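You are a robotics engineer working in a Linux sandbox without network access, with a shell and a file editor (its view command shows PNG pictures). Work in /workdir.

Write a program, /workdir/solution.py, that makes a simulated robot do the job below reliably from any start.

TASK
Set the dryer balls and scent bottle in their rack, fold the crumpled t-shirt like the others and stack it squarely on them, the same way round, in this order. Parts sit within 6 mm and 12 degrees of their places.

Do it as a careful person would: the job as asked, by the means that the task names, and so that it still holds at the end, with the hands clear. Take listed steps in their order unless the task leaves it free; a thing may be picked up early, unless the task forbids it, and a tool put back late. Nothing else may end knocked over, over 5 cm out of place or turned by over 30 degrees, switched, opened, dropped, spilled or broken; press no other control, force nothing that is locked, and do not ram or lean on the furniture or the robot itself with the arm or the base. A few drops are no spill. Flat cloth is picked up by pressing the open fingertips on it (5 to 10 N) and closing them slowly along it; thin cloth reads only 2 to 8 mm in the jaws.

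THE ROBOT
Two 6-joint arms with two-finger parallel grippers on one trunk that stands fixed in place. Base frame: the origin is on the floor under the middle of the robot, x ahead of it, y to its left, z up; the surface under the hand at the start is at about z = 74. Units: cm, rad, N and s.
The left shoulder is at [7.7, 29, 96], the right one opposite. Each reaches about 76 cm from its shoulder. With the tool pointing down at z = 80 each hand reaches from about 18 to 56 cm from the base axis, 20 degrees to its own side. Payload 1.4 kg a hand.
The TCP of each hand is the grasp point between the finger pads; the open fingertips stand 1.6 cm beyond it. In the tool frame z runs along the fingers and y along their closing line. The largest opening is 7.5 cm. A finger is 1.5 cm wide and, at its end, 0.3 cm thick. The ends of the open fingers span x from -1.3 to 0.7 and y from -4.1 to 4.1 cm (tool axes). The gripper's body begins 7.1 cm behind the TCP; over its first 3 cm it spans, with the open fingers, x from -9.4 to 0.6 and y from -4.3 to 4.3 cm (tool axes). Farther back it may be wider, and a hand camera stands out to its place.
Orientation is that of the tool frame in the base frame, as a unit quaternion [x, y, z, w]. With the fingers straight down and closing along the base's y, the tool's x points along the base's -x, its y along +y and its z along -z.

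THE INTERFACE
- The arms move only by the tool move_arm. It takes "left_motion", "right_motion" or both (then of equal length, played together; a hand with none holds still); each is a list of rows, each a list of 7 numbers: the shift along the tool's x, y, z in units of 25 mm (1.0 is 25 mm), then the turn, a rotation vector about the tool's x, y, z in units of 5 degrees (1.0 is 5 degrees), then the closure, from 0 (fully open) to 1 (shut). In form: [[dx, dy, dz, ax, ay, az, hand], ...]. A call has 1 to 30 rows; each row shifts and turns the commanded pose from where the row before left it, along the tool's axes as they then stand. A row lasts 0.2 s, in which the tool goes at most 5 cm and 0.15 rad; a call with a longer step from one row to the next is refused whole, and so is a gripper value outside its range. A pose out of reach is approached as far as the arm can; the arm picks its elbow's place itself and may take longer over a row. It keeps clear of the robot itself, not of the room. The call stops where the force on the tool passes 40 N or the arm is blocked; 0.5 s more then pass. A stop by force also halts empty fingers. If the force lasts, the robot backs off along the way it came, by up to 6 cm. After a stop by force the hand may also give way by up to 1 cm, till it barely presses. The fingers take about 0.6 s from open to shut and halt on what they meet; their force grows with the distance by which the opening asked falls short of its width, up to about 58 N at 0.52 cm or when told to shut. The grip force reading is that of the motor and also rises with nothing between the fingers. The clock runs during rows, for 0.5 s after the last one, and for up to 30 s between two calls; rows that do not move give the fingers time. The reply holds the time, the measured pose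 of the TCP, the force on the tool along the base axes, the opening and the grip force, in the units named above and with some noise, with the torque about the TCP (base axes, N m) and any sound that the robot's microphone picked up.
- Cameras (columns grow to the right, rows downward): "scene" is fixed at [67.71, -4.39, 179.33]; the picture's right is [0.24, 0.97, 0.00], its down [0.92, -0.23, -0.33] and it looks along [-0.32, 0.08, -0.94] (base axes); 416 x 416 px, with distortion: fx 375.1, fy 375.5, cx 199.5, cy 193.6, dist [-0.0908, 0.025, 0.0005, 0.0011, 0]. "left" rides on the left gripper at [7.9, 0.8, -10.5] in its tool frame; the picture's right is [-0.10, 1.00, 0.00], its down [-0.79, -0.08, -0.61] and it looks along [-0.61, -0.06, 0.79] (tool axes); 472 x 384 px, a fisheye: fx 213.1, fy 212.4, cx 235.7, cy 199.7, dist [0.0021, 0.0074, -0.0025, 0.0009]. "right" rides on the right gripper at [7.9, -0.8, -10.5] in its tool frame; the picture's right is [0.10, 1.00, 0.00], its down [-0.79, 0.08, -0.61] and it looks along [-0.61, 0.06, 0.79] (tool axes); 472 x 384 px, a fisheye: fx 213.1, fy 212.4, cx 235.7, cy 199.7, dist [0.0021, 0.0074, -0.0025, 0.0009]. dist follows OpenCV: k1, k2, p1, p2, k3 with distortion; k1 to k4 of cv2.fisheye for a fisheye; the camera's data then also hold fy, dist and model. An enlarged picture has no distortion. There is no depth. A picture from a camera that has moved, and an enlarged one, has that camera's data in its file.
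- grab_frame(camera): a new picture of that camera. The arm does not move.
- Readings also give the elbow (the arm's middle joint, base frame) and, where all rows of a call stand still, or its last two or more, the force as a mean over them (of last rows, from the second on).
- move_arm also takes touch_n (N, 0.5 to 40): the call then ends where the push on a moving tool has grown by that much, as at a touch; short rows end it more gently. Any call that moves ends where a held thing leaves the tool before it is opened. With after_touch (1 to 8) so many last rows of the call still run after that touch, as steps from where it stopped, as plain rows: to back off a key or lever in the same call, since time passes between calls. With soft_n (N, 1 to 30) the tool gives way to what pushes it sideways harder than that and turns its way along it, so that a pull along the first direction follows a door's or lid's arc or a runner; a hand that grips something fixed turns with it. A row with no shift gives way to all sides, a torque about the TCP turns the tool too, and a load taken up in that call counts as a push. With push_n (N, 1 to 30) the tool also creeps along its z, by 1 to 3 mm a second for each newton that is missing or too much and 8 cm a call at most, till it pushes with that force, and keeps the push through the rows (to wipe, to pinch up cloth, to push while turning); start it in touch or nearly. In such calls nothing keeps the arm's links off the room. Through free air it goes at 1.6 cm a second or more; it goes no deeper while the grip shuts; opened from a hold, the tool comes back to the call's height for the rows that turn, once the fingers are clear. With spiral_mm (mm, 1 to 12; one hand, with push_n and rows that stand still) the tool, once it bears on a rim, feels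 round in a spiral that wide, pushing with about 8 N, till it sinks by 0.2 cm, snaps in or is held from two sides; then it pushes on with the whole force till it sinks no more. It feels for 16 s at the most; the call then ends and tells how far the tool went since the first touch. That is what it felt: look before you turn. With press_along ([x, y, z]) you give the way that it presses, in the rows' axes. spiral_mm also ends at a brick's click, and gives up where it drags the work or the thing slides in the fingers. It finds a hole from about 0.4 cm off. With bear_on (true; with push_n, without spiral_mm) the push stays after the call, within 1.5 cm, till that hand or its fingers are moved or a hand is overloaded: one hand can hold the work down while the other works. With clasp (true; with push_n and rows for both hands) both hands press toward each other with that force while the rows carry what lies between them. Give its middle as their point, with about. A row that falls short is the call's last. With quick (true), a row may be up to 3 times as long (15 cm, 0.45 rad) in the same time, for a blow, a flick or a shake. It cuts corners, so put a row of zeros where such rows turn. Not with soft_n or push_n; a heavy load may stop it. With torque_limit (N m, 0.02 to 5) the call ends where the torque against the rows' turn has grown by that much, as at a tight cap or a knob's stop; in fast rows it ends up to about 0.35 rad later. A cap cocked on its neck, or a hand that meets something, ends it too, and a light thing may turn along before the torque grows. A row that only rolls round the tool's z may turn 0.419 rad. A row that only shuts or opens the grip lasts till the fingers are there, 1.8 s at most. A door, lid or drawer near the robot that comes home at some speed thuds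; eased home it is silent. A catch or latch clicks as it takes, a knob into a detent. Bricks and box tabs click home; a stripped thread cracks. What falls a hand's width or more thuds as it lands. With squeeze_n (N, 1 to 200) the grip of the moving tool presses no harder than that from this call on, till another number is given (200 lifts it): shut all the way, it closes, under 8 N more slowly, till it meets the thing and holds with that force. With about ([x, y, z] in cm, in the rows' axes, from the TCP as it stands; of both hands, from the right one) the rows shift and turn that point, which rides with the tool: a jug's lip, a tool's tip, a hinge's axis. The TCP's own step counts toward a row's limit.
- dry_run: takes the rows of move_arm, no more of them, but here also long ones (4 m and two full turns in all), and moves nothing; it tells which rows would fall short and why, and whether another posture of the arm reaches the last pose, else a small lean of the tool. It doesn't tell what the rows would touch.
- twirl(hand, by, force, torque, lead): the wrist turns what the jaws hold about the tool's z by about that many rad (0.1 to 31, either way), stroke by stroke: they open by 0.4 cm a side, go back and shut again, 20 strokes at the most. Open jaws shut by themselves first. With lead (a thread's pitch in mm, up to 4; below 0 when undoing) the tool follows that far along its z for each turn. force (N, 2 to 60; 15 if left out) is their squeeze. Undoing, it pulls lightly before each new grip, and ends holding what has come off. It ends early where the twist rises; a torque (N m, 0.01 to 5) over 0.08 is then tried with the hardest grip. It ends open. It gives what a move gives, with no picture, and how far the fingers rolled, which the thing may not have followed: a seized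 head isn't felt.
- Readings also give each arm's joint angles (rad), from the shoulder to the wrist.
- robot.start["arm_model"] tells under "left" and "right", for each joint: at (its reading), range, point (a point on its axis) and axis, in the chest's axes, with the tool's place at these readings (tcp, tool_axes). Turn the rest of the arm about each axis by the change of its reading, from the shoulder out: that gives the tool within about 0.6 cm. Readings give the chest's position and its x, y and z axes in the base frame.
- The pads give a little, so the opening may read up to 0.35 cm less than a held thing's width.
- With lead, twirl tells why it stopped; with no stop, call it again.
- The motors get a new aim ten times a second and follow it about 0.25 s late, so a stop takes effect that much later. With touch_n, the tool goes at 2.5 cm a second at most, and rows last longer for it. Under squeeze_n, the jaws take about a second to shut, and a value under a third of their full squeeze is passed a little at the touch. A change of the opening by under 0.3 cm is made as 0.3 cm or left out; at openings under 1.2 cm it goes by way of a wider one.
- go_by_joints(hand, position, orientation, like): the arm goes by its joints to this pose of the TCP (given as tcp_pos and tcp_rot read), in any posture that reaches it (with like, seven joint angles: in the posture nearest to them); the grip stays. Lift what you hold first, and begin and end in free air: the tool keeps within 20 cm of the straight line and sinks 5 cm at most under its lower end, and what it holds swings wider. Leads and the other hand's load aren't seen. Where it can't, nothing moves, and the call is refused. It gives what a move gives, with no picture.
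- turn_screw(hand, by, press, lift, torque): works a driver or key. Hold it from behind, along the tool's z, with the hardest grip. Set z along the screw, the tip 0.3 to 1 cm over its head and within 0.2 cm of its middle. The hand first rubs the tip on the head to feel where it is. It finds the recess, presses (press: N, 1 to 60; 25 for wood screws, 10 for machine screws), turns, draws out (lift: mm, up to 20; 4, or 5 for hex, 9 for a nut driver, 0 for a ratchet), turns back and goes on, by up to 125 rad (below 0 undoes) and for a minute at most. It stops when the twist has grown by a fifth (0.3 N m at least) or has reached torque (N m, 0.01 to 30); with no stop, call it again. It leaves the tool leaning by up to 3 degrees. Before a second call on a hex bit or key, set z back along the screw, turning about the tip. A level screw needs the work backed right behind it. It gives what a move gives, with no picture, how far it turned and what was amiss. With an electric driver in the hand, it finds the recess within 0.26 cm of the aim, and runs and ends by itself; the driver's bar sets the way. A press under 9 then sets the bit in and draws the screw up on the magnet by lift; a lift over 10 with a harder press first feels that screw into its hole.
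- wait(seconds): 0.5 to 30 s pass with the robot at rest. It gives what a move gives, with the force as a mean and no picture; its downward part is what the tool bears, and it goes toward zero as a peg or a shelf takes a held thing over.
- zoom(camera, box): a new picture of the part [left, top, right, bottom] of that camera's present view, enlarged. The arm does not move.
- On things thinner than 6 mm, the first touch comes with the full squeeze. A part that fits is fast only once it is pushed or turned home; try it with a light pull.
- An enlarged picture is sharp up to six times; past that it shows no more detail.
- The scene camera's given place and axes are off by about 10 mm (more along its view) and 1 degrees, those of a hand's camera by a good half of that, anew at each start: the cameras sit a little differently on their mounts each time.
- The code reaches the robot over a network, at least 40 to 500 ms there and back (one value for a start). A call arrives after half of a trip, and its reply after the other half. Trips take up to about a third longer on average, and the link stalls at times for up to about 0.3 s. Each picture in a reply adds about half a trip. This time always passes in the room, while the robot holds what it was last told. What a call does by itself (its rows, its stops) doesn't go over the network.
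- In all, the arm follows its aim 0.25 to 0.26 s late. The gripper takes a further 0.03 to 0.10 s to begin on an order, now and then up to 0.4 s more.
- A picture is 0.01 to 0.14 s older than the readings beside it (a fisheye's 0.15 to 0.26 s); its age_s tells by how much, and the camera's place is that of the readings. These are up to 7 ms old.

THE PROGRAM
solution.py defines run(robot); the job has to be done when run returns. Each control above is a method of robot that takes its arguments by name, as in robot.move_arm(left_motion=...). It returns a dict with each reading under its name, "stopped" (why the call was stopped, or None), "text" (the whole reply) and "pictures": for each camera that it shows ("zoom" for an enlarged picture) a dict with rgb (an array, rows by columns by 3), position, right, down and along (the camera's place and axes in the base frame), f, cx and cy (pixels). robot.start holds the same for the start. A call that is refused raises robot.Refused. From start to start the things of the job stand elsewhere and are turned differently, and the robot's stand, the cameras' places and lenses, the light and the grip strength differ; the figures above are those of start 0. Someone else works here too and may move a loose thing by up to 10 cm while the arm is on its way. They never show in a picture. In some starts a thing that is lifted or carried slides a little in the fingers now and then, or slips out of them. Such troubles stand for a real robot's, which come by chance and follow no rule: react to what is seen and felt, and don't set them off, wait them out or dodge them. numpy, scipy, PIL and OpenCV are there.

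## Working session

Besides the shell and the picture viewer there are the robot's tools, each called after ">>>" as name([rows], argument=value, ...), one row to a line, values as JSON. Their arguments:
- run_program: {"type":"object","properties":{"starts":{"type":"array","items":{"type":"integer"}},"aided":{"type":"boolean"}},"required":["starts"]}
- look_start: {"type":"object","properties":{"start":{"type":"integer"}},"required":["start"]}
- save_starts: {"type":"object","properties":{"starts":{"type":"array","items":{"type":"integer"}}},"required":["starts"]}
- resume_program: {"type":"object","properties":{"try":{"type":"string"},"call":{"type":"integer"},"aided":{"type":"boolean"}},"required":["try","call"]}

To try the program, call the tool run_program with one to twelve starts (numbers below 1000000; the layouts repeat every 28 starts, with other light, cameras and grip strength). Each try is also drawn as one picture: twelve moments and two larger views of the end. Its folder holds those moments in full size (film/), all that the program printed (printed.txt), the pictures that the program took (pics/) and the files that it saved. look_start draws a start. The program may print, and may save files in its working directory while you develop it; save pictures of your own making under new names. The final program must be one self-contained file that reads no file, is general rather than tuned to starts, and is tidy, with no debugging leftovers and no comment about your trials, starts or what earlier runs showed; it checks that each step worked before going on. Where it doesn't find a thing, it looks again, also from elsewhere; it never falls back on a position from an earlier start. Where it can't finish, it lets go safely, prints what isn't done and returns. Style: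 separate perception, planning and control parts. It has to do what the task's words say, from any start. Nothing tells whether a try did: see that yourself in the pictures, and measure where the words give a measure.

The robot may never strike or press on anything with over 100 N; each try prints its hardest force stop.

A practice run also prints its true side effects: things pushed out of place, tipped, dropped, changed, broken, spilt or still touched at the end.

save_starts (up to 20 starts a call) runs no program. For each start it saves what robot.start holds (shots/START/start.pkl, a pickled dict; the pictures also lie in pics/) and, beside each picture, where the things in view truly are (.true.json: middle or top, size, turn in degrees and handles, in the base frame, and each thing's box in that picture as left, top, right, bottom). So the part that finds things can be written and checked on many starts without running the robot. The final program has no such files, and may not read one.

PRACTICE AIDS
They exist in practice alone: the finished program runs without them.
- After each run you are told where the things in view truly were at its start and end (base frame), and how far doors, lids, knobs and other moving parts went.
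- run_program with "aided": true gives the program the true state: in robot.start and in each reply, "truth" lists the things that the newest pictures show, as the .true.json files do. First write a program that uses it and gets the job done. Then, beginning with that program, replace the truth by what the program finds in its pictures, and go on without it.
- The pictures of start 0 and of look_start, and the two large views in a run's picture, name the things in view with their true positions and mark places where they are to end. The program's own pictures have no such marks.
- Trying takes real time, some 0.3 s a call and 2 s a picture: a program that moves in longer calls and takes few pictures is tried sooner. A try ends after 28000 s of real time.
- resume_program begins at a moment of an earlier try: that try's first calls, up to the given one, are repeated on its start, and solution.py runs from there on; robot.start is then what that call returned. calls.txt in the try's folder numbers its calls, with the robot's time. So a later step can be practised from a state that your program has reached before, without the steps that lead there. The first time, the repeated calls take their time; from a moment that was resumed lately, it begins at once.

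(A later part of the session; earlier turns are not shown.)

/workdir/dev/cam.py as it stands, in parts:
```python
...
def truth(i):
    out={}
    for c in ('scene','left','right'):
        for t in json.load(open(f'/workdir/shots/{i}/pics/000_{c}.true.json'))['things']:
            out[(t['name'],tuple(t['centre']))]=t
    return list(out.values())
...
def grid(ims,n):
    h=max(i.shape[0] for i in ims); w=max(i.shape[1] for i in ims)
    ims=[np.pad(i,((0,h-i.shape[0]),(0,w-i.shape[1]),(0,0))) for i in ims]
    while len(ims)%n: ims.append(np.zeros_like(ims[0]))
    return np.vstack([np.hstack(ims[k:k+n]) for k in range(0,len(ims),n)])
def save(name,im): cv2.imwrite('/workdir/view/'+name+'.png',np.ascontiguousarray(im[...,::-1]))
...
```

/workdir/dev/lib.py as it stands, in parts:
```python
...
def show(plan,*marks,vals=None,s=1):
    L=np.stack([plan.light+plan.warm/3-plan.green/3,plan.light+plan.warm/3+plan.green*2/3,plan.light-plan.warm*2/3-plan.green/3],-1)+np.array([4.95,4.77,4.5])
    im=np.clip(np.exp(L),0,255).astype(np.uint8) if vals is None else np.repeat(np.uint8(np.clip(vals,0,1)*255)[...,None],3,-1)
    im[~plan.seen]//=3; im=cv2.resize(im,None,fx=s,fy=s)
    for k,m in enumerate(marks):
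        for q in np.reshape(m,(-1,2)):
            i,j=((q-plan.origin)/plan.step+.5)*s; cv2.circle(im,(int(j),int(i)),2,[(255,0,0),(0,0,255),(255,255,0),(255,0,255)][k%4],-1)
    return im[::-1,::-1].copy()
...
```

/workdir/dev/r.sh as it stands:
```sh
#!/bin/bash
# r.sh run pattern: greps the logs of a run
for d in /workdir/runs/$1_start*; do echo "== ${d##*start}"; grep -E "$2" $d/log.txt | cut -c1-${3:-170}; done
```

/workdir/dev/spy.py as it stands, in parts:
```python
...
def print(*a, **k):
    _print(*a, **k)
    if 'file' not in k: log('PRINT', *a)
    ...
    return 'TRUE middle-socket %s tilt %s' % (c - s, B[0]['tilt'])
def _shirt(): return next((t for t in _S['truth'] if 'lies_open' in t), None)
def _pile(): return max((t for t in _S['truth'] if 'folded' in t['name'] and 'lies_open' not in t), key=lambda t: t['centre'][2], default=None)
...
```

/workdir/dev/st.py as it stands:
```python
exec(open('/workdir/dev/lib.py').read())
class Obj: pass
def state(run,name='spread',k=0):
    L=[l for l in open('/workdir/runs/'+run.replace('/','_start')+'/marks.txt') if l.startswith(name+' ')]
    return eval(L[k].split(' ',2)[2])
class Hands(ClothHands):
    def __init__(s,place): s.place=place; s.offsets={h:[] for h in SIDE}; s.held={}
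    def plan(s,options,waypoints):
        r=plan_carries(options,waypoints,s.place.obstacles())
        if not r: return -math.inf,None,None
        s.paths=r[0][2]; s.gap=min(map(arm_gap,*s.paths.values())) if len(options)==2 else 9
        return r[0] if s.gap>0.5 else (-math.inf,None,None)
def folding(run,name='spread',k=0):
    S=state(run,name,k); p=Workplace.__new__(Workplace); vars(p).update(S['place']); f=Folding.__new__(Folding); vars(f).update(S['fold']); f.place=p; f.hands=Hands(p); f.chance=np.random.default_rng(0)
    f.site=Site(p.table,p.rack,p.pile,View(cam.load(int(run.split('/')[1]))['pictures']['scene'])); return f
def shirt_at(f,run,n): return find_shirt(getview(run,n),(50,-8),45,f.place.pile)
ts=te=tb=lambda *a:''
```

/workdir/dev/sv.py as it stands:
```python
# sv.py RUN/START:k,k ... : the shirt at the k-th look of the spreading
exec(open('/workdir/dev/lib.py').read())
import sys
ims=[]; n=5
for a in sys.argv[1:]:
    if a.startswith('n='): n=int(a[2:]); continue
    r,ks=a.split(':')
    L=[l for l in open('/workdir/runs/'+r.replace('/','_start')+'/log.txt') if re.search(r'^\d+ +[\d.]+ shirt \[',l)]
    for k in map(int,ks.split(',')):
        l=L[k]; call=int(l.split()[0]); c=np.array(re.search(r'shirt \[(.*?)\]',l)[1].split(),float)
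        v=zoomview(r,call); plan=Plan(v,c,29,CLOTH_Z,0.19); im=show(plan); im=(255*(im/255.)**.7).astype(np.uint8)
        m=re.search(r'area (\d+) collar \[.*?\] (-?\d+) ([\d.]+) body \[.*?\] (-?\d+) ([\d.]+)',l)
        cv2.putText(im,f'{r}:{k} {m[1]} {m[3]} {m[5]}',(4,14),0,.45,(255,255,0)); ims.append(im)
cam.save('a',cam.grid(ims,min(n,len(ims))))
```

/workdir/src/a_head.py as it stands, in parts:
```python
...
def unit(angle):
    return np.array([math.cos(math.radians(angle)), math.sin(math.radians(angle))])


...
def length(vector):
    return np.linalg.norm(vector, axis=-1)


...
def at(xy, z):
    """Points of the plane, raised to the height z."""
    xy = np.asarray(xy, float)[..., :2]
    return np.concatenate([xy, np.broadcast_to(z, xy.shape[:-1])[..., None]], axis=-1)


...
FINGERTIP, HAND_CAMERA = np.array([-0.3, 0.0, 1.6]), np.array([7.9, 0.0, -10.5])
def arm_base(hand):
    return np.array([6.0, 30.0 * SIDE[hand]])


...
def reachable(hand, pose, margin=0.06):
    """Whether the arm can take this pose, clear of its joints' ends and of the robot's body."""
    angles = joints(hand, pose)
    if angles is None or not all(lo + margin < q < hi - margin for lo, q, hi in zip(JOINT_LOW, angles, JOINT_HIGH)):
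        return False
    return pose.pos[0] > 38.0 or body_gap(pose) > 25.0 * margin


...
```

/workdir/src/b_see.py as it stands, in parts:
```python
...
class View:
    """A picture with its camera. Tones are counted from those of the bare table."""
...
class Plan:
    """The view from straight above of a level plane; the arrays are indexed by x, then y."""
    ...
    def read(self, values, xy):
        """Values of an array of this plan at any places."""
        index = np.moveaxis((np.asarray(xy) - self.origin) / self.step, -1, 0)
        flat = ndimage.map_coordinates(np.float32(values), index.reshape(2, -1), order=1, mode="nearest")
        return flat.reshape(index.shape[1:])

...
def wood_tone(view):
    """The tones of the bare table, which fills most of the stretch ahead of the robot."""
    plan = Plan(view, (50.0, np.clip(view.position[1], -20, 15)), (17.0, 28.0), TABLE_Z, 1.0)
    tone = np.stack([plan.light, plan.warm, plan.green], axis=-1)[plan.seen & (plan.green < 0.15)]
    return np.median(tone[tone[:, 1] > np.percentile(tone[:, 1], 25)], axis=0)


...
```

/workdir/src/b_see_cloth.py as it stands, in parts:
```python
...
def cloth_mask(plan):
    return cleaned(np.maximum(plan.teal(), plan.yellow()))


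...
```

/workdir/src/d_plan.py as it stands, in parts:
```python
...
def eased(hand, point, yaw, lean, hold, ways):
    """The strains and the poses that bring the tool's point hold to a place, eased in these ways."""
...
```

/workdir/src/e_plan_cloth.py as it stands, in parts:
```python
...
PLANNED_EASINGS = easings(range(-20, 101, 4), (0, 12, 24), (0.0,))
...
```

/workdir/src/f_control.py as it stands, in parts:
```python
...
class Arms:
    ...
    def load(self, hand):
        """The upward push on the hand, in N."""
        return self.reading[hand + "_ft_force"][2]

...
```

View /workdir/view/a.png

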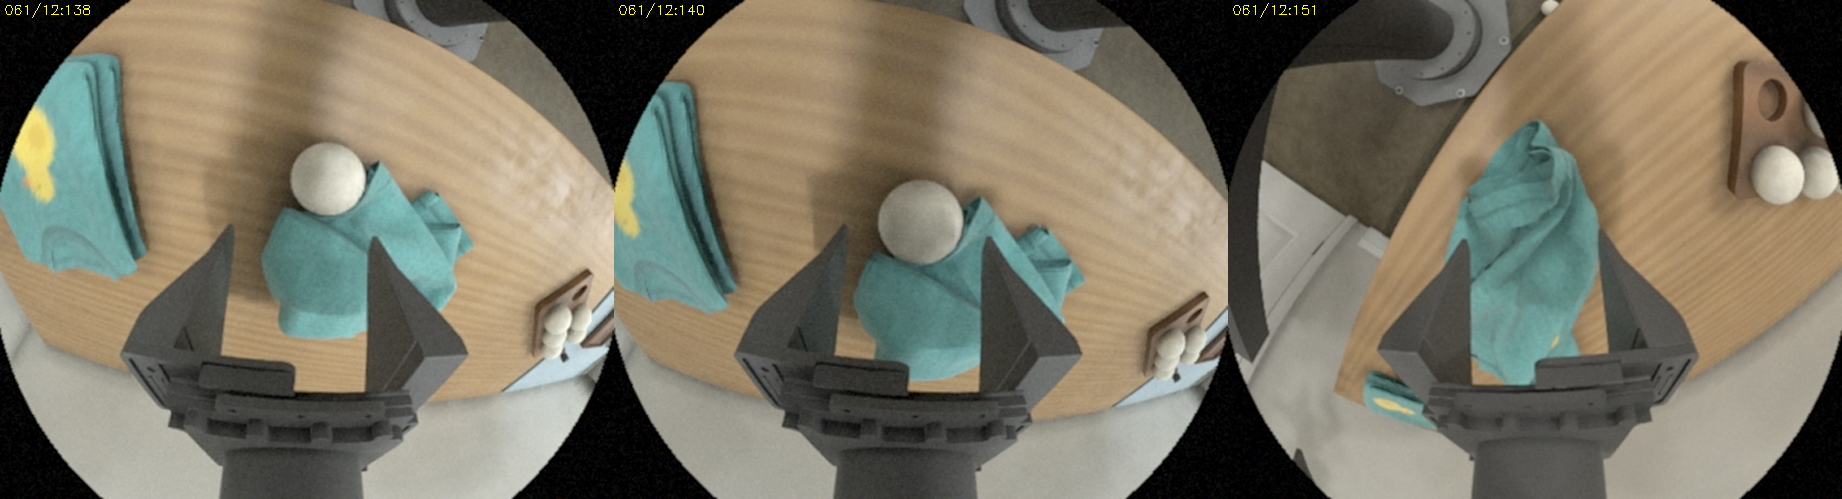

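```bash
cd /workdir && ls shots | tr '\n' ' '; cat dev/cam.py | head -60; cat src/c_eyes.py; sed -n 1,130p src/b_see.py
```

```text
0 1 10 11 12 13 14 15 16 17 18 19 2 20 21 22 23 24 25 26 27 28 29 3 30 31 4 5 6 7 8 9 import numpy as np, cv2, pickle, json
def project(p, P):
    P=np.asarray(P,float); d=P-np.asarray(p['position'])
    x=d@np.asarray(p['right']); y=d@np.asarray(p['down']); z=d@np.asarray(p['along'])
    m=p.get('model'); k=p.get('dist')
    if m=='fisheye':
        r=np.hypot(x,y); t=np.arctan2(r,z); t2=t*t
        td=t*(1+t2*(k[0]+t2*(k[1]+t2*(k[2]+t2*k[3])))); s=td/np.maximum(r,1e-9)
        a,b=x*s,y*s
    else:
        z=np.maximum(z,1e-3)
        a,b=x/z,y/z
        if k is not None:
            r2=a*a+b*b; g=1+r2*(k[0]+r2*(k[1]+r2*k[4]))
            a,b=a*g+2*k[2]*a*b+k[3]*(r2+2*a*a), b*g+k[2]*(r2+2*b*b)+2*k[3]*a*b
    return np.stack([p['f']*a+p['cx'], p.get('fy',p['f'])*b+p['cy']],-1)
def top(p, z=74., xr=(15,95), yr=(-85,65), s=4):
    # image: up = +x, left = +y
    xs=xr[1]-(np.arange(int((xr[1]-xr[0])*s))+.5)/s
    ys=yr[1]-(np.arange(int((yr[1]-yr[0])*s))+.5)/s
    X,Y=np.meshgrid(xs,ys,indexing='ij')
    uv=project(p,np.stack([X,Y,np.full_like(X,z)],-1)).astype(np.float32)
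    return cv2.remap(p['rgb'],uv[...,0],uv[...,1],cv2.INTER_CUBIC)
def load(i): return pickle.load(open(f'/workdir/shots/{i}/start.pkl','rb'))
def truth(i):
    out={}
    for c in ('scene','left','right'):
        for t in json.load(open(f'/workdir/shots/{i}/pics/000_{c}.true.json'))['things']:
            out[(t['name'],tuple(t['centre']))]=t
    return list(out.values())
def loadpic(path):
    p=json.load(open(path.replace('.png','.json'))); p['rgb']=cv2.imread(path)[...,::-1].copy(); return p
def grid(ims,n):
    h=max(i.shape[0] for i in ims); w=max(i.shape[1] for i in ims)
    ims=[np.pad(i,((0,h-i.shape[0]),(0,w-i.shape[1]),(0,0))) for i in ims]
    while len(ims)%n: ims.append(np.zeros_like(ims[0]))
    return np.vstack([np.hstack(ims[k:k+n]) for k in range(0,len(ims),n)])
def save(name,im): cv2.imwrite('/workdir/view/'+name+'.png',np.ascontiguousarray(im[...,::-1]))
import glob,os
def picfile(run,call):
    d='/workdir/runs/'+run.replace('/','_start'); fs=sorted((f for f in glob.glob(d+'/pics/*.png') if not os.path.basename(f).startswith('000')),key=lambda f:int(os.path.basename(f).split('_')[0]))
    cs=[int(l.split()[0]) for l in open(d+'/calls.txt') if l.split() and l.split()[-1] in('zoom','grab_frame')]
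    cs=cs[len(cs)-len(fs):]
    return fs[max(k for k,c in enumerate(cs) if c<=call)]
class Eyes:
    """Takes the pictures and corrects them for the cameras' errors."""

    def __init__(self, robot, arms):
        self.robot, self.arms = robot, arms
        self.offset = np.zeros(3)
        self.scene_camera = View(robot.start["pictures"]["scene"])
        self.wood = {name: wood_tone(View(robot.start["pictures"][name])) for name in ("scene", *SIDE)}
        self.mount_errors = {hand: [mount_error(View(robot.start["pictures"][hand]), arms.pose(hand))] for hand in SIDE}

    def _arm_screens(self, hands):
        return [ball for hand in hands for ball in zip(*arm_balls(hand, self.arms.pose(hand)))]

    def _scene_view(self, picture):
        view = View(picture, self.wood["scene"])
        view.position += self.offset
        view.screens = self._arm_screens(SIDE)
        keep(view, self.wood['scene'])  #D
        return view

    def scene(self):
        return self._scene_view(self.robot.grab_frame(camera="scene")["pictures"]["scene"])

    def zoom(self, centre, half):
        """The scene camera's enlarged view of a round patch of the table."""
        rim = at(np.array([unit(a) for a in range(0, 360, 30)]) * half + centre[:2], TABLE_Z + 2) - self.offset
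        pixels, most = self.scene_camera.pixels(rim), min(self.scene_camera.lit.shape) - 1
        side = int(min(np.ptp(pixels, axis=0).max(), most))
        left, top = np.clip((pixels.min(axis=0) + pixels.max(axis=0) - side) / 2, 0, most - side).astype(int).tolist()
        return self._scene_view(self.robot.zoom(camera="scene", box=[left, top, left + side, top + side])["pictures"]["zoom"])

    def hand(self, hand):
        time.sleep(PICTURE_LAG)
        view = View(self.robot.grab_frame(camera=hand)["pictures"][hand], self.wood[hand])
        tool, opening = self.arms.pose(hand), self.arms.opening(hand)
        if opening > 7.4 and len(self.mount_errors[hand]) < 5:
            self.mount_errors[hand].append(mount_error(view, tool))
        view.position += tool.rot @ np.median(self.mount_errors[hand], axis=0)
        view.tool, view.opening, view.screens = tool, opening, self._arm_screens([OTHER[hand]])
        keep(view, self.wood[hand])  #D
        return view


# ----------------------------------------------------------------------------------------------
# Perception
# ----------------------------------------------------------------------------------------------

FINGER_APEX = np.array([0.6, 3.94, 1.6])
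LEVEL_AXES = np.array([(0.0, 1.0, 0.0), (-0.835, 0.0, -0.55), (-0.55, 0.0, 0.835)])
LEVEL_F = 400.0
PICTURE_LAG = 0.45


def ramp(values, zero, one):
    return np.clip((values - zero) / (one - zero), 0.0, 1.0)


def peak_index(values):
    return np.unravel_index(values.argmax(), values.shape)


def tones(rgb):
    """Log brightness, warmth (red over blue) and greenness (green over red)."""
    logs = np.log(rgb.astype(np.float32) + 4)
    return np.stack([logs.mean(axis=-1), logs[..., 0] - logs[..., 2], logs[..., 1] - logs[..., 0]], axis=-1)


class View:
    """A picture with its camera. Tones are counted from those of the bare table."""

    def __init__(self, picture, wood=(0.0, 0.0, 0.0)):
        self.tone = tones(np.asarray(picture["rgb"])) - np.float32(wood)
        self.position = np.array(picture["position"], float)
        self.axes = np.array([picture["right"], picture["down"], picture["along"]], float)
        self.focal = np.array([picture["f"], picture.get("fy", picture["f"])], float)
        self.centre = np.array([picture["cx"], picture["cy"]], float)
        self.dist, self.fisheye = picture.get("dist"), picture.get("model") == "fisheye"
        self.lit = (np.asarray(picture["rgb"]).max(axis=-1) > 6) | (not self.fisheye)
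        self.tool, self.opening, self.screens = None, 0.0, []

    def pixels(self, points):
        x, y, z = np.moveaxis((np.asarray(points, float) - self.position) @ self.axes.T, -1, 0)
        k = self.dist
        if self.fisheye:
            r = np.maximum(np.hypot(x, y), 1e-9)
            t = np.arctan2(r, z)
            scale = t * np.polyval([k[3], k[2], k[1], k[0], 1.0], t * t) / r
            x, y = x * scale, y * scale
        else:
            x, y = x / np.maximum(z, 1e-3), y / np.maximum(z, 1e-3)
            if k is not None:
                r2 = x * x + y * y
                gain = np.polyval([k[4], k[1], k[0], 1.0], r2)
                x, y = (x * gain + 2 * k[2] * x * y + k[3] * (r2 + 2 * x * x),
                        y * gain + k[2] * (r2 + 2 * y * y) + 2 * k[3] * x * y)
        return np.stack([x, y], axis=-1) * self.focal + self.centre

    def tone_at(self, points):
        """The tones at a 2-D array of points."""
        uv = self.pixels(points).astype(np.float32)
        return cv2.remap(self.tone, uv, None, cv2.INTER_LINEAR, borderMode=cv2.BORDER_REPLICATE)

    def sees(self, points):
        """Whether each point is in plain view."""
        uv = np.round(np.clip(self.pixels(points), -1, self.lit.shape[::-1])).astype(int)
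        seen = np.pad(self.lit, (0, 1))[uv[..., 1], uv[..., 0]]
        rays = points - self.position
        reach = length(rays)
        if self.fisheye:
            seen &= rays @ self.axes[2] > 0.48 * reach
        if self.tool is not None:
            seen &= ~self._behind_own_hand(rays)
        for centre, radius in self.screens:
            along = rays @ (centre - self.position) / reach
            seen &= (length(centre - self.position) ** 2 - along ** 2 > radius ** 2) | (along < 0) | (along > reach)
        return seen

    def _behind_own_hand(self, rays):
        def levelled(tool_rays):
            x, y, z = np.moveaxis(tool_rays @ LEVEL_AXES.T, -1, 0)
            return LEVEL_F * x / np.maximum(z, 1e-3), LEVEL_F * y / np.maximum(z, 1e-3)

        u, v = levelled(rays @ self.tool.rot)
        camera = (self.position - self.tool.pos) @ self.tool.rot
        hidden = np.zeros(u.shape, bool)
        for side in (-1, 1):
            apex = np.array([FINGER_APEX[0], side * (FINGER_APEX[1] - 3.75 + self.opening / 2), FINGER_APEX[2]])
            apex_u, apex_v = levelled(apex - camera)
            out, down = side * (u - apex_u), v - apex_v
            hidden |= (down > 170) | ((down > -8) & (out > -13) & (out < 12 + np.maximum(0.7 * down, 1.3 * down - 35)))
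        return hidden

    def miss(self, points, centre):
        """By how much the lines of sight to the points miss a centre."""
        rays = points - self.position
        return length(np.cross(rays, centre - self.position)) / length(rays)

    def onto(self, ray, z):
        return self.position + ray * (z - self.position[2]) / ray[2]


class Plan:
    """The view from straight above of a level plane; the arrays are indexed by x, then y."""

    def __init__(self, view, centre, half, z, step):
        count = np.ceil(np.broadcast_to(half, 2) / step).astype(int)
        self.step, self.origin = step, np.asarray(centre, float)[:2] - count * step
        self.xy = self.place(np.moveaxis(np.indices(2 * count + 1), 0, -1))
        self.seen = view.sees(at(self.xy, z))
        self.light, self.warm, self.green = np.moveaxis(view.tone_at(at(self.xy, z)), -1, 0)

    def place(self, index):
        return self.origin + np.asarray(index) * self.step

    def read(self, values, xy):
        """Values of an array of this plan at any places."""
        index = np.moveaxis((np.asarray(xy) - self.origin) / self.step, -1, 0)
        flat = ndimage.map_coordinates(np.float32(values), index.reshape(2, -1), order=1, mode="nearest")
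        return flat.reshape(index.shape[1:])

    def ring_mean(self, values, inner, outer, known=None):
        """The mean of the known values in a ring round each cell, and the known share of that ring."""
        reach = int(outer / self.step) + 1
        radius = self.step * np.hypot(*np.mgrid[-reach:reach + 1, -reach:reach + 1])
        kernel = ramp(radius, outer + self.step / 2, outer - self.step / 2)
        if inner > 0:
            kernel *= ramp(radius, inner - self.step / 2, inner + self.step / 2)
        kernel = np.float32(kernel / kernel.sum())
        known = np.float32(self.seen if known is None else known)
        share = cv2.filter2D(known, -1, kernel, borderType=cv2.BORDER_CONSTANT)
        total = cv2.filter2D(np.float32(values) * known, -1, kernel, borderType=cv2.BORDER_CONSTANT)
        return total / np.maximum(share, 1e-3), share
```

```bash
cd /workdir/dev && cat > t53.py <<'E'
exec(open('/workdir/dev/lib.py').read())
ims=[]
for i in range(28):
    s=cam.load(i); v=View(s['pictures']['scene']); v=View(s['pictures']['scene'],wood_tone(v)); T=cam.truth(i)
    sh=[t for t in T if 'lies_open' in t][0]; c=np.array(sh['centre'][:2])
    plan=Plan(v,c,22,75.5,0.25); m=cloth_mask(plan); P=plan.xy[m]
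    out=[]
    for t in T:
        if 'dryer' in t['name'] or 'bottle' in t['name']:
            d=length(P-np.array(t['centre'][:2])).min()
            if d<6: out.append('%s %.1f (rel %s)'%(t['name'].split()[-1],d,np.array(t['centre'][:2])-c))
    if out:
        print(i,out); im=show(plan,s=2); cv2.putText(im,str(i),(4,14),0,.5,(255,255,0)); ims.append(im)
cam.save('a',cam.grid(ims,5))
E
python t53.py
```

```text
0 ['ball 5.6 (rel [-18.1  -1.7])', 'bottle 5.4 (rel [-15.3   8.9])']
1 ['ball 5.5 (rel [-17.1  -3.8])', 'bottle 2.5 (rel [ -6.7 -12.7])']
2 ['ball 3.9 (rel [ -8.4 -13. ])']
4 ['ball 3.6 (rel [ 3.9 12.2])']
5 ['bottle 3.1 (rel [-14.3  -2.6])']
7 ['bottle 1.6 (rel [ -2.3 -12.1])']
8 ['ball 4.7 (rel [-1.  15.9])', 'bottle 4.6 (rel [-14.3  -3.7])']
9 ['ball 5.5 (rel [-17.   -4.3])', 'bottle 2.7 (rel [-10.2 -11.3])']
11 ['ball 1.6 (rel [-8.1 -9.3])']
12 ['ball 5.4 (rel [-4.9 17.1])', 'ball 1.6 (rel [-9.  -6.2])', 'bottle 4.8 (rel [-16.   -3.1])']
13 ['bottle 3.7 (rel [-12.2  -8.1])']
14 ['ball 5.1 (rel [-9.6 17.8])', 'ball 3.4 (rel [-14.    8.2])', 'bottle 3.1 (rel [-14.7  -1.3])']
15 ['ball 5.1 (rel [-17.3   0.6])']
16 ['bottle 4.6 (rel [ -2.2 -13.2])']
17 ['ball 5.8 (rel [-3.7 19.7])', 'bottle 1.7 (rel [-9.6 -6.8])']
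19 ['ball 5.0 (rel [-15.4   3.6])']
20 ['bottle 3.0 (rel [-10.7  -6.8])']
22 ['ball 5.9 (rel [ -8.2 -14.4])', 'bottle 5.6 (rel [-15.3  -3.5])']
24 ['ball 5.4 (rel [-15.1   6.3])']
27 ['bottle 3.2 (rel [-14.3  -5.1])']
```

```bash
cd /workdir && python dev/sv.py 061/2:1 061/21:1 061/15:$(seq -s, 3 20) 061/27:$(seq -s, 3 17) n=7
```

```text
Traceback (most recent call last):
  File "/workdir/dev/sv.py", line 10, in <module>
    l=L[k]; call=int(l.split()[0]); c=np.array(re.search(r'shirt \[(.*?)\]',l)[1].split(),float)
      ~^^^
IndexError: list index out of range
```

```bash
cd /workdir && for s in 11 15 25 27; do grep -c " shirt \[" runs/061_start$s/log.txt; done; python dev/sv.py 061/2:1 061/21:1 061/15:$(seq -s, 3 19) 061/11:$(seq -s, 3 18) n=7
```

```text
20
20
17
25
```

View /workdir/view/a.png

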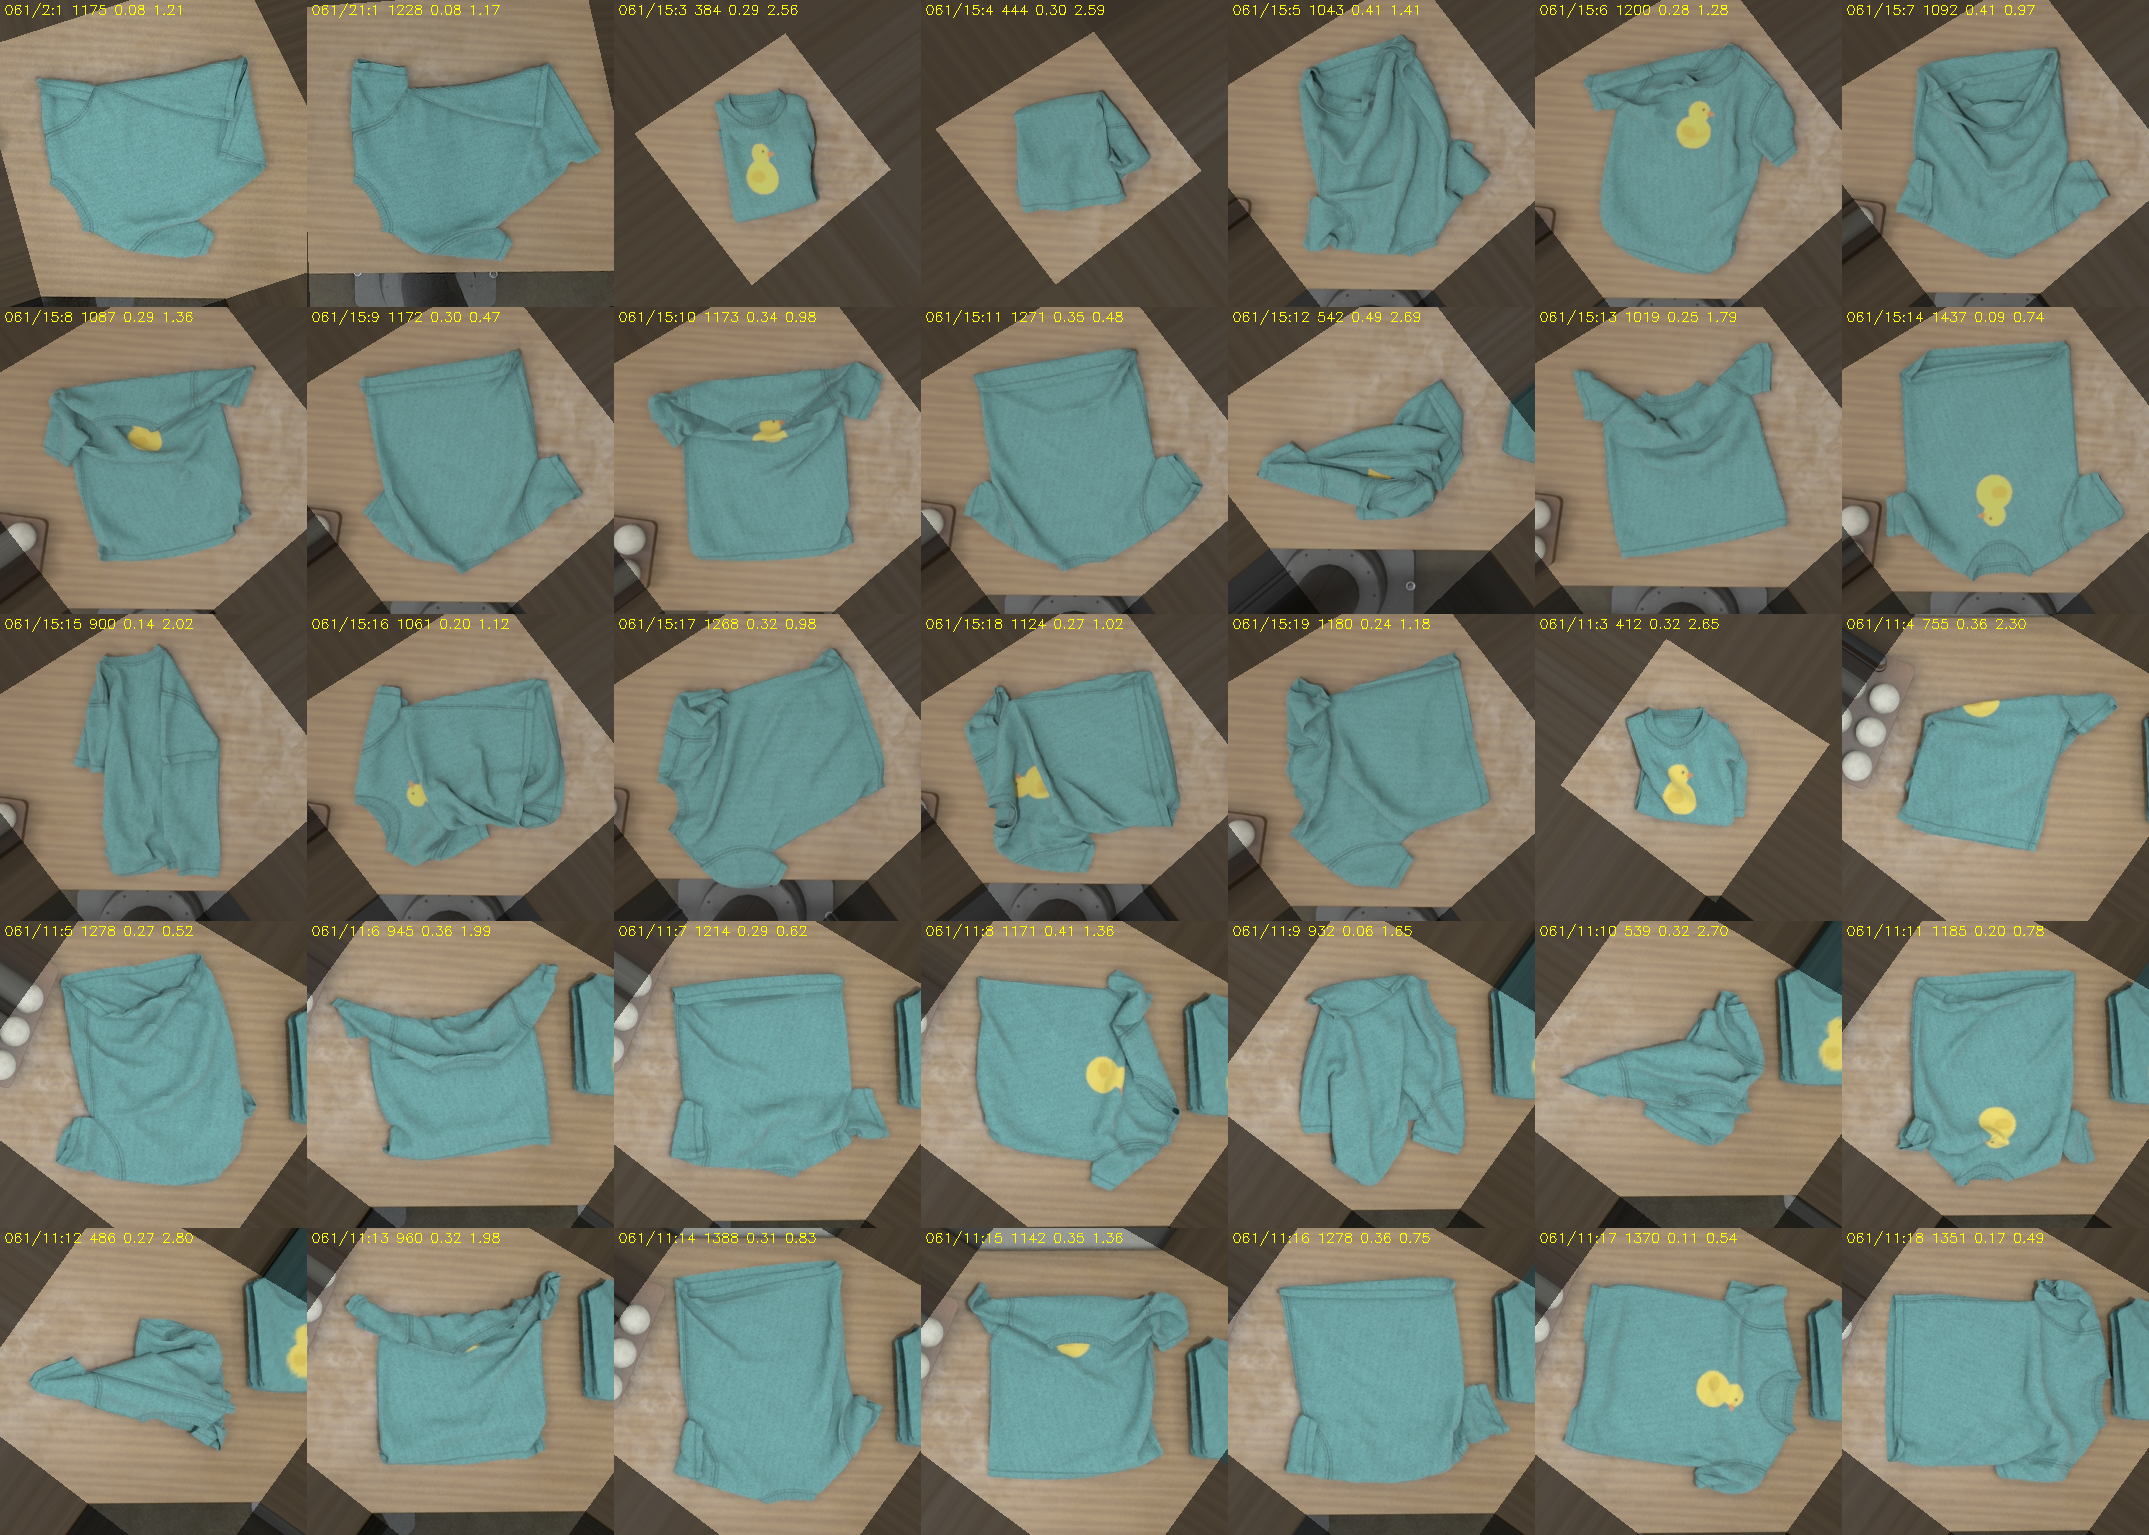

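```bash
cd /workdir && dev/r.sh 061 " jut " 100 | paste - - | head -20; awk '$1>=417 && $1<=520' runs/061_start5/log.txt | cut -c1-220 | head -60; cd dev; cat > t54.py <<'E'
exec(open('/workdir/dev/lib.py').read())
for z in (116,120,124,128,132):
    row=[]
    for x,y in ((22,15),(25,15),(30,15),(40,15),(50,15),(25,0),(30,-10),(40,-10),(25,35)):
        best=None
        for yaw in (0,):
            for strain,pose in eased('left',np.array([x,y,z],float),yaw,np.zeros(2),FINGERTIP,PLANNED_EASINGS):
                if reachable('left',pose,0.05): best=strain; break
        row.append(best)
    print(z,row)
E
python t54.py
```

```text
== 10	398 547.7    jut 1.1 duck [-4.3  1.3]
== 11	331 522.2    jut 0.8 duck [-4.5  2.2]
== 12	486 728.5    jut 0.8 duck [-4.5  0.6]
== 13	== 15
346 597.0    jut 0.7 duck [-3.5  2.2]	== 16
351 533.5    jut 0.8 duck [-4.1  0.5]	== 2
311 454.5    jut 0.4 duck [-3.8  0.2]	== 21
322 497.6    jut 0.5 duck [-3.7  1.2]	== 25
420 636.7    jut 0.7 duck [-4.5  2.6]	== 27
== 5	417 672.8    jut 0.7 duck [-6.  -0.4]
== 8	353 517.4    jut 0.5 duck [-2.8 -0.4]
417 672.8    jut 0.7 duck [-6.  -0.4]
417 672.8 package [ 50.1 -23.4] 34.5 size [22.9 19.7] fill 0.87 TRUE c [ 48.4 -23.   75.7] open 0.25 neck [ 58.5 -15.6  75.2] top 79.0 wall 1290
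419 675.7 pile [ 47.  -74.7] 331.6 match 0.94 1.00 TRUE-seen [ 0.6 -0.2] 1.4
421 680.6    grip [-9.5 -7.7]
421 680.6    direction 18
421 680.6   pinch {'right': (array([ 46.6, -35.1]), -16, 0, 1.0)}
423 685.1    sight right [ 46.6 -35.1] guess [-0.5  1.9 -0. ] offset [-0.1  1.9  0.8] 1.00
427 689.9    press 1 {'right': 'lag 1.7 F 5'}
428 689.9    miss right [-0.5  0.  -0. ] 1.00 z 74.5
429 693.4    shut [0.58]
432 703.3    carried {'right': (array([ 0.2, -0.1,  0.4]), 0.54)}
437 711.4    overhangs [ 0.5  2.6  0.7 -0.4] edges [-11.   -9.2  11.    9. ]
437 711.4 over [ 0.9 -0.7] 0.5 ON PILE centre [-1.8 -1.6] neck [10.2 -3.5] corners [  8.6  -8.7   8.9   4.8  -9.4   7.6 -11.3  -8.9] hem [  7.8  -4.2   0.4 -11.5]
437 711.4   pinch {'right': (array([ 42.6, -64.4]), 562, 0, 0.9)}
443 723.7    press 2 {'right': 'lag 1.8 F 4'}
444 726.1    shut [0.4]
446 728.1    carried {'right': (array([-0.1,  0. , -0.3]), 0.4)}
451 738.3    overhangs [ 2.   1.2 -1.   0.6] edges [-11.   -9.2  11.    9. ]
451 738.3 over [9. 9.] 6.9 ON PILE centre [-3.4 -0.2] neck [ 8.6 -1.8] corners [  6.1  -8.1   7.    6.4 -10.8   8.6 -12.8  -8. ] hem [  6.1  -2.7  -0.8 -10.3]
451 738.3   pinch {'right': (array([ 48.2, -63. ]), 353, 24, 0.8)}
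459 749.6    press 4 {'right': 'lag 1.8 F 2'}
460 751.3    shut [0.0]
466 757.5    press 0 {'right': 'lag 1.9 F 6'}
467 759.3    shut [0.0]
472 765.0    press 0 {'right': 'lag 2.9 F 8'}
473 767.2    shut [0.0]
473 767.2 PRINT Taking the shirt off the pile: the right hand holds no cloth.
475 769.8   pinch {'right': (array([ 48.2, -63. ]), 353, 24, 0.8)}
483 778.7    press 4 {'right': 'lag 1.8 F 5'}
484 780.9    shut [0.0]
493 790.6    press 2 {'right': 'lag 2.0 F 5'}
494 792.7    shut [0.0]
499 798.4    press 0 {'right': 'lag 2.6 F 8'}
500 800.4    shut [0.0]
500 800.4 PRINT Taking the shirt off the pile: the right hand holds no cloth.
502 802.5   pinch {'right': (array([ 48.2, -63. ]), 353, 24, 0.8)}
510 811.7    press 4 {'right': 'lag 1.8 F 6'}
511 813.4    shut [0.0]
116 [None, None, None, 36.0, 44.0, None, 40.0, 52.0, 40.0]
120 [None, None, None, 44.0, 52.0, None, 70.0, 56.0, 48.0]
124 [None, None, None, 52.0, 60.0, None, 94.0, 64.0, 56.0]
128 [None, None, None, 60.0, 68.0, None, 94.0, 72.0, 64.0]
132 [None, None, None, 68.0, 76.0, None, 94.0, 80.0, 72.0]
```

```bash
cd /workdir/dev; cat > t54.py <<'E'
exec(open('/workdir/dev/lib.py').read())
for rel in (0,40,80):
  print('yaw rel',rel,'r=',list(range(18,50,2)))
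  for z in (104,110,116,120,124,128,132):
    row=[]
    for r in range(18,50,2):
        p=at(arm_base('left')+r*unit(-35),z); best='  -'
        for strain,pose in eased('left',p,-35+rel,np.zeros(2),FINGERTIP,PLANNED_EASINGS):
            if reachable('left',pose,0.05): best='%3d'%strain; break
        row.append(best)
    print(z,' '.join(row))
E
python t54.py; grep -h "site \[" ../runs/061_start*/log.txt | cut -c1-80 | paste - - - | head -14
```

```text
yaw rel 0 r= [18, 20, 22, 24, 26, 28, 30, 32, 34, 36, 38, 40, 42, 44, 46, 48]
104   -  12  12  24  12  12  12  12  12  16  16  16  20  20  24  28
110   -   -   -  24  42  24  24  24  24  24  28  28  28  32  32  36
116   -   -   -   -   -  54  36  36  36  36  36  40  40  44  44  48
120   -   -   -   -   -   -  44  44  44  44  44  44  48  52  52  56
124   -   -   -   -   -   -  52  52  52  52  52  56  56  60  60  64
128   -   -   -   -   -   -   -  60  60  60  60  64  64  68  68  72
132   -   -   -   -   -   -   -   -  68  68  72  72  72  76  76  80
yaw rel 40 r= [18, 20, 22, 24, 26, 28, 30, 32, 34, 36, 38, 40, 42, 44, 46, 48]
104   -  56   -   -   -  12  12  12  12  12  16  16  20  20  24  24
110   -   -   -   -   -   -  24  24  24  24  24  28  28  28  32  36
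116   -   -   -   -   -   -  72  36  36  36  36  36  40  40  44  44
120   -   -   -   -   -   -   -  44  44  44  44  44  44  48  52  52
124   -   -   -   -   -   -   -  52  52  52  52  52  56  56  60  60
128   -   -   -   -   -   -   -  78  56  60  60  60  64  64  68  68
132   -   -   -   -   -   -   -   -  68  68  68  68  72  72  76  76
yaw rel 80 r= [18, 20, 22, 24, 26, 28, 30, 32, 34, 36, 38, 40, 42, 44, 46, 48]
104   -   -   -   -   8   8   8   8  12  12  12  12  16  16  20  20
110   -   -   -   -   -  24  20  20  20  24  24  24  24  28  28  28
116   -   -   -   -   -   -  32  32  32  32  32  36  36  36  36  40
120   -   -   -   -   -   -  40  40  40  40  40  40  40  44  44  48
124   -   -   -   -   -   -   -  48  48  48  48  48  48  52  52  56
128   -   -   -   -   -   -   -  56  56  56  56  56  56  60  60  64
132   -   -   -   -   -   -   -  60  60  64  64  64  68  68  68  72
207 256.6    site [27.5 -4.5  0. ] [-0.3]	207 256.6    site [65.5 -9.   0. ] [2.3]	207 256.6    site [71.5 -6.   5. ] [0.8]
178 272.7    site [24.5 -9.   0. ] [-0.9]	178 272.7    site [ 64. -12.   5.] [-0.2]	178 272.7    site [70. -9.  5.] [0.3]
234 326.4    site [32. -6.  5.] [-3.9]	234 326.4    site [ 65.5 -13.5   5. ] [2.]	234 326.4    site [73.  -4.5  5. ] [-2.]
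187 254.0    site [ 29. -24.  15.] [-0.9]	187 254.0    site [ 65.5 -15.    5. ] [2.]	187 254.0    site [ 71.5 -10.5  10. ] [-0.4]
191 323.9    site [ 32.  -25.5  20. ] [-3.2]	191 323.9    site [ 65.5 -15.   10. ] [1.8]	191 323.9    site [ 71.5 -10.5  10. ] [-1.5]
190 288.9    site [ 32. -24.  15.] [-3.5]	190 288.9    site [ 65.5 -15.    5. ] [2.]	190 288.9    site [71.5 -6.   5. ] [-1.5]
165 237.0    site [ 29.  -25.5  20. ] [-0.4]	165 237.0    site [ 65.5 -12.    5. ] [2.9]	165 237.0    site [71.5 -7.5  5. ] [0.5]
163 234.0    site [32.  0.  0.] [-3.]	163 234.0    site [67.  3.  0.] [3.3]	163 234.0    site [73.  0.  0.] [-1.6]
166 266.2    site [26.  -1.5  0. ] [1.]	166 266.2    site [65.5 -7.5  5. ] [3.2]	166 266.2    site [71.5 -4.5  5. ] [1.4]
173 251.4    site [ 26. -18.   5.] [-0.2]	173 251.4    site [ 65.5 -13.5   5. ] [2.4]	173 251.4    site [70. -9.  5.] [0.9]
259 419.6    site [ 30.5 -36.   30. ] [-2.1]	259 419.6    site [ 64.  -25.5  15. ] [-0.7]	259 419.6    site [ 68.5 -21.   20. ] [-2.1]
185 269.3    site [ 27.5 -18.   20. ] [-0.5]	185 269.3    site [67. -3.  0.] [2.7]	185 269.3    site [70. -9.  5.] [0.7]
```

```bash
cd /workdir/dev; sed -i 's/unit(-35)/unit(-10)/; s/-35+rel/-10+rel/' t54.py; python t54.py; cat t51.py
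```

```text
yaw rel 0 r= [18, 20, 22, 24, 26, 28, 30, 32, 34, 36, 38, 40, 42, 44, 46, 48]
104  16  12  12  12  12  12  12  12  12  16  16  16  20  20  24  28
110  32  28  28  24  24  24  24  24  24  24  28  28  28  32  32  36
116  44  40  40  40  36  36  36  36  36  36  36  40  40  44  44  48
120  52  48  48  48  44  44  44  44  44  44  44  44  48  52  52  56
124  60  56  56  52  52  52  52  52  52  52  52  56  56  60  60  64
128  64  64  64  60  60  60  60  60  60  60  60  64  64  68  68  72
132  72  72  68  68  68  68  68  68  68  68  72  72  72  76  76  80
yaw rel 40 r= [18, 20, 22, 24, 26, 28, 30, 32, 34, 36, 38, 40, 42, 44, 46, 48]
104  20  30  12  12  12  12  12  12  12  12  16  16  20  20  24  24
110  32  36  46  24  24  24  24  24  24  24  24  28  28  28  32  36
116  44  40  58  54  36  36  36  36  36  36  36  36  40  40  44  44
120  52  48  66  62  62  44  44  44  44  44  44  44  44  48  52  52
124  60  56  74  70  70  52  52  52  52  52  52  52  56  56  60  60
128  72  64  78  78  78  60  56  56  56  60  60  60  64  64  68  68
132 108  72  86  86  84  64  64  64  68  68  68  68  72  72  76  76
yaw rel 80 r= [18, 20, 22, 24, 26, 28, 30, 32, 34, 36, 38, 40, 42, 44, 46, 48]
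104   -  12  12  12   8   8   8   8  12  12  12  12  16  16  20  20
110   -   -  28  24  24  24  20  20  20  24  24  24  24  28  28  28
116   -   -   -  36  36  36  32  32  32  32  32  36  36  36  36  40
120   -   -   -  44  44  40  40  40  40  40  40  40  40  44  44  48
124   -   -   -   -  48  48  48  48  48  48  48  48  48  52  52  56
128   -   -   -   -  56  56  56  56  56  56  56  56  56  60  60  64
132   -   -   -   -  64  64  60  60  60  64  64  64  68  68  68  72
exec(open('/workdir/dev/st.py').read())
import sys
from multiprocessing import Pool
class Got(Exception): pass
def job(r):
    f=folding(r); f.mishaps=0; out=[r+' long site %s %.0f'%(f.site.for_lay[LAY_FAR_AWAY][0].origin,f.site.for_lay[LAY_FAR_AWAY][0].heading)]
    def pinch(shirt,p,*a): raise Got({h:(q.spot[:2].round().tolist(),q.tilt) for h,q in p.items()})
    f.hands.pinch=pinch
    for k,l in enumerate(looks(r)):
        if k<3: continue
        shirt=shirt_at(f,r,int(l.split()[0]))
        if shirt is None: continue
        collar,body=find_neck(shirt); lays=[]; t=time.time(); fr=collar or body
        try: f.lay_anew(shirt,collar,body,lays,False); g=None
        except Got as e: g=e.args[0]
        except Trouble as e: g=e
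        out.append('  %2d area %4.0f %s %s %s -> %s %s %.0fs'%(k,shirt.area,'C' if collar else 'B' if body else '-','%4.0f'%wrap(fr.heading) if fr else '    ','up' if shirt.face_up else 'dn',lays,g,time.time()-t))
    return '\n'.join(out)
with Pool(2) as p:
    for o in p.imap(job,sys.argv[1:]): print(o)
```

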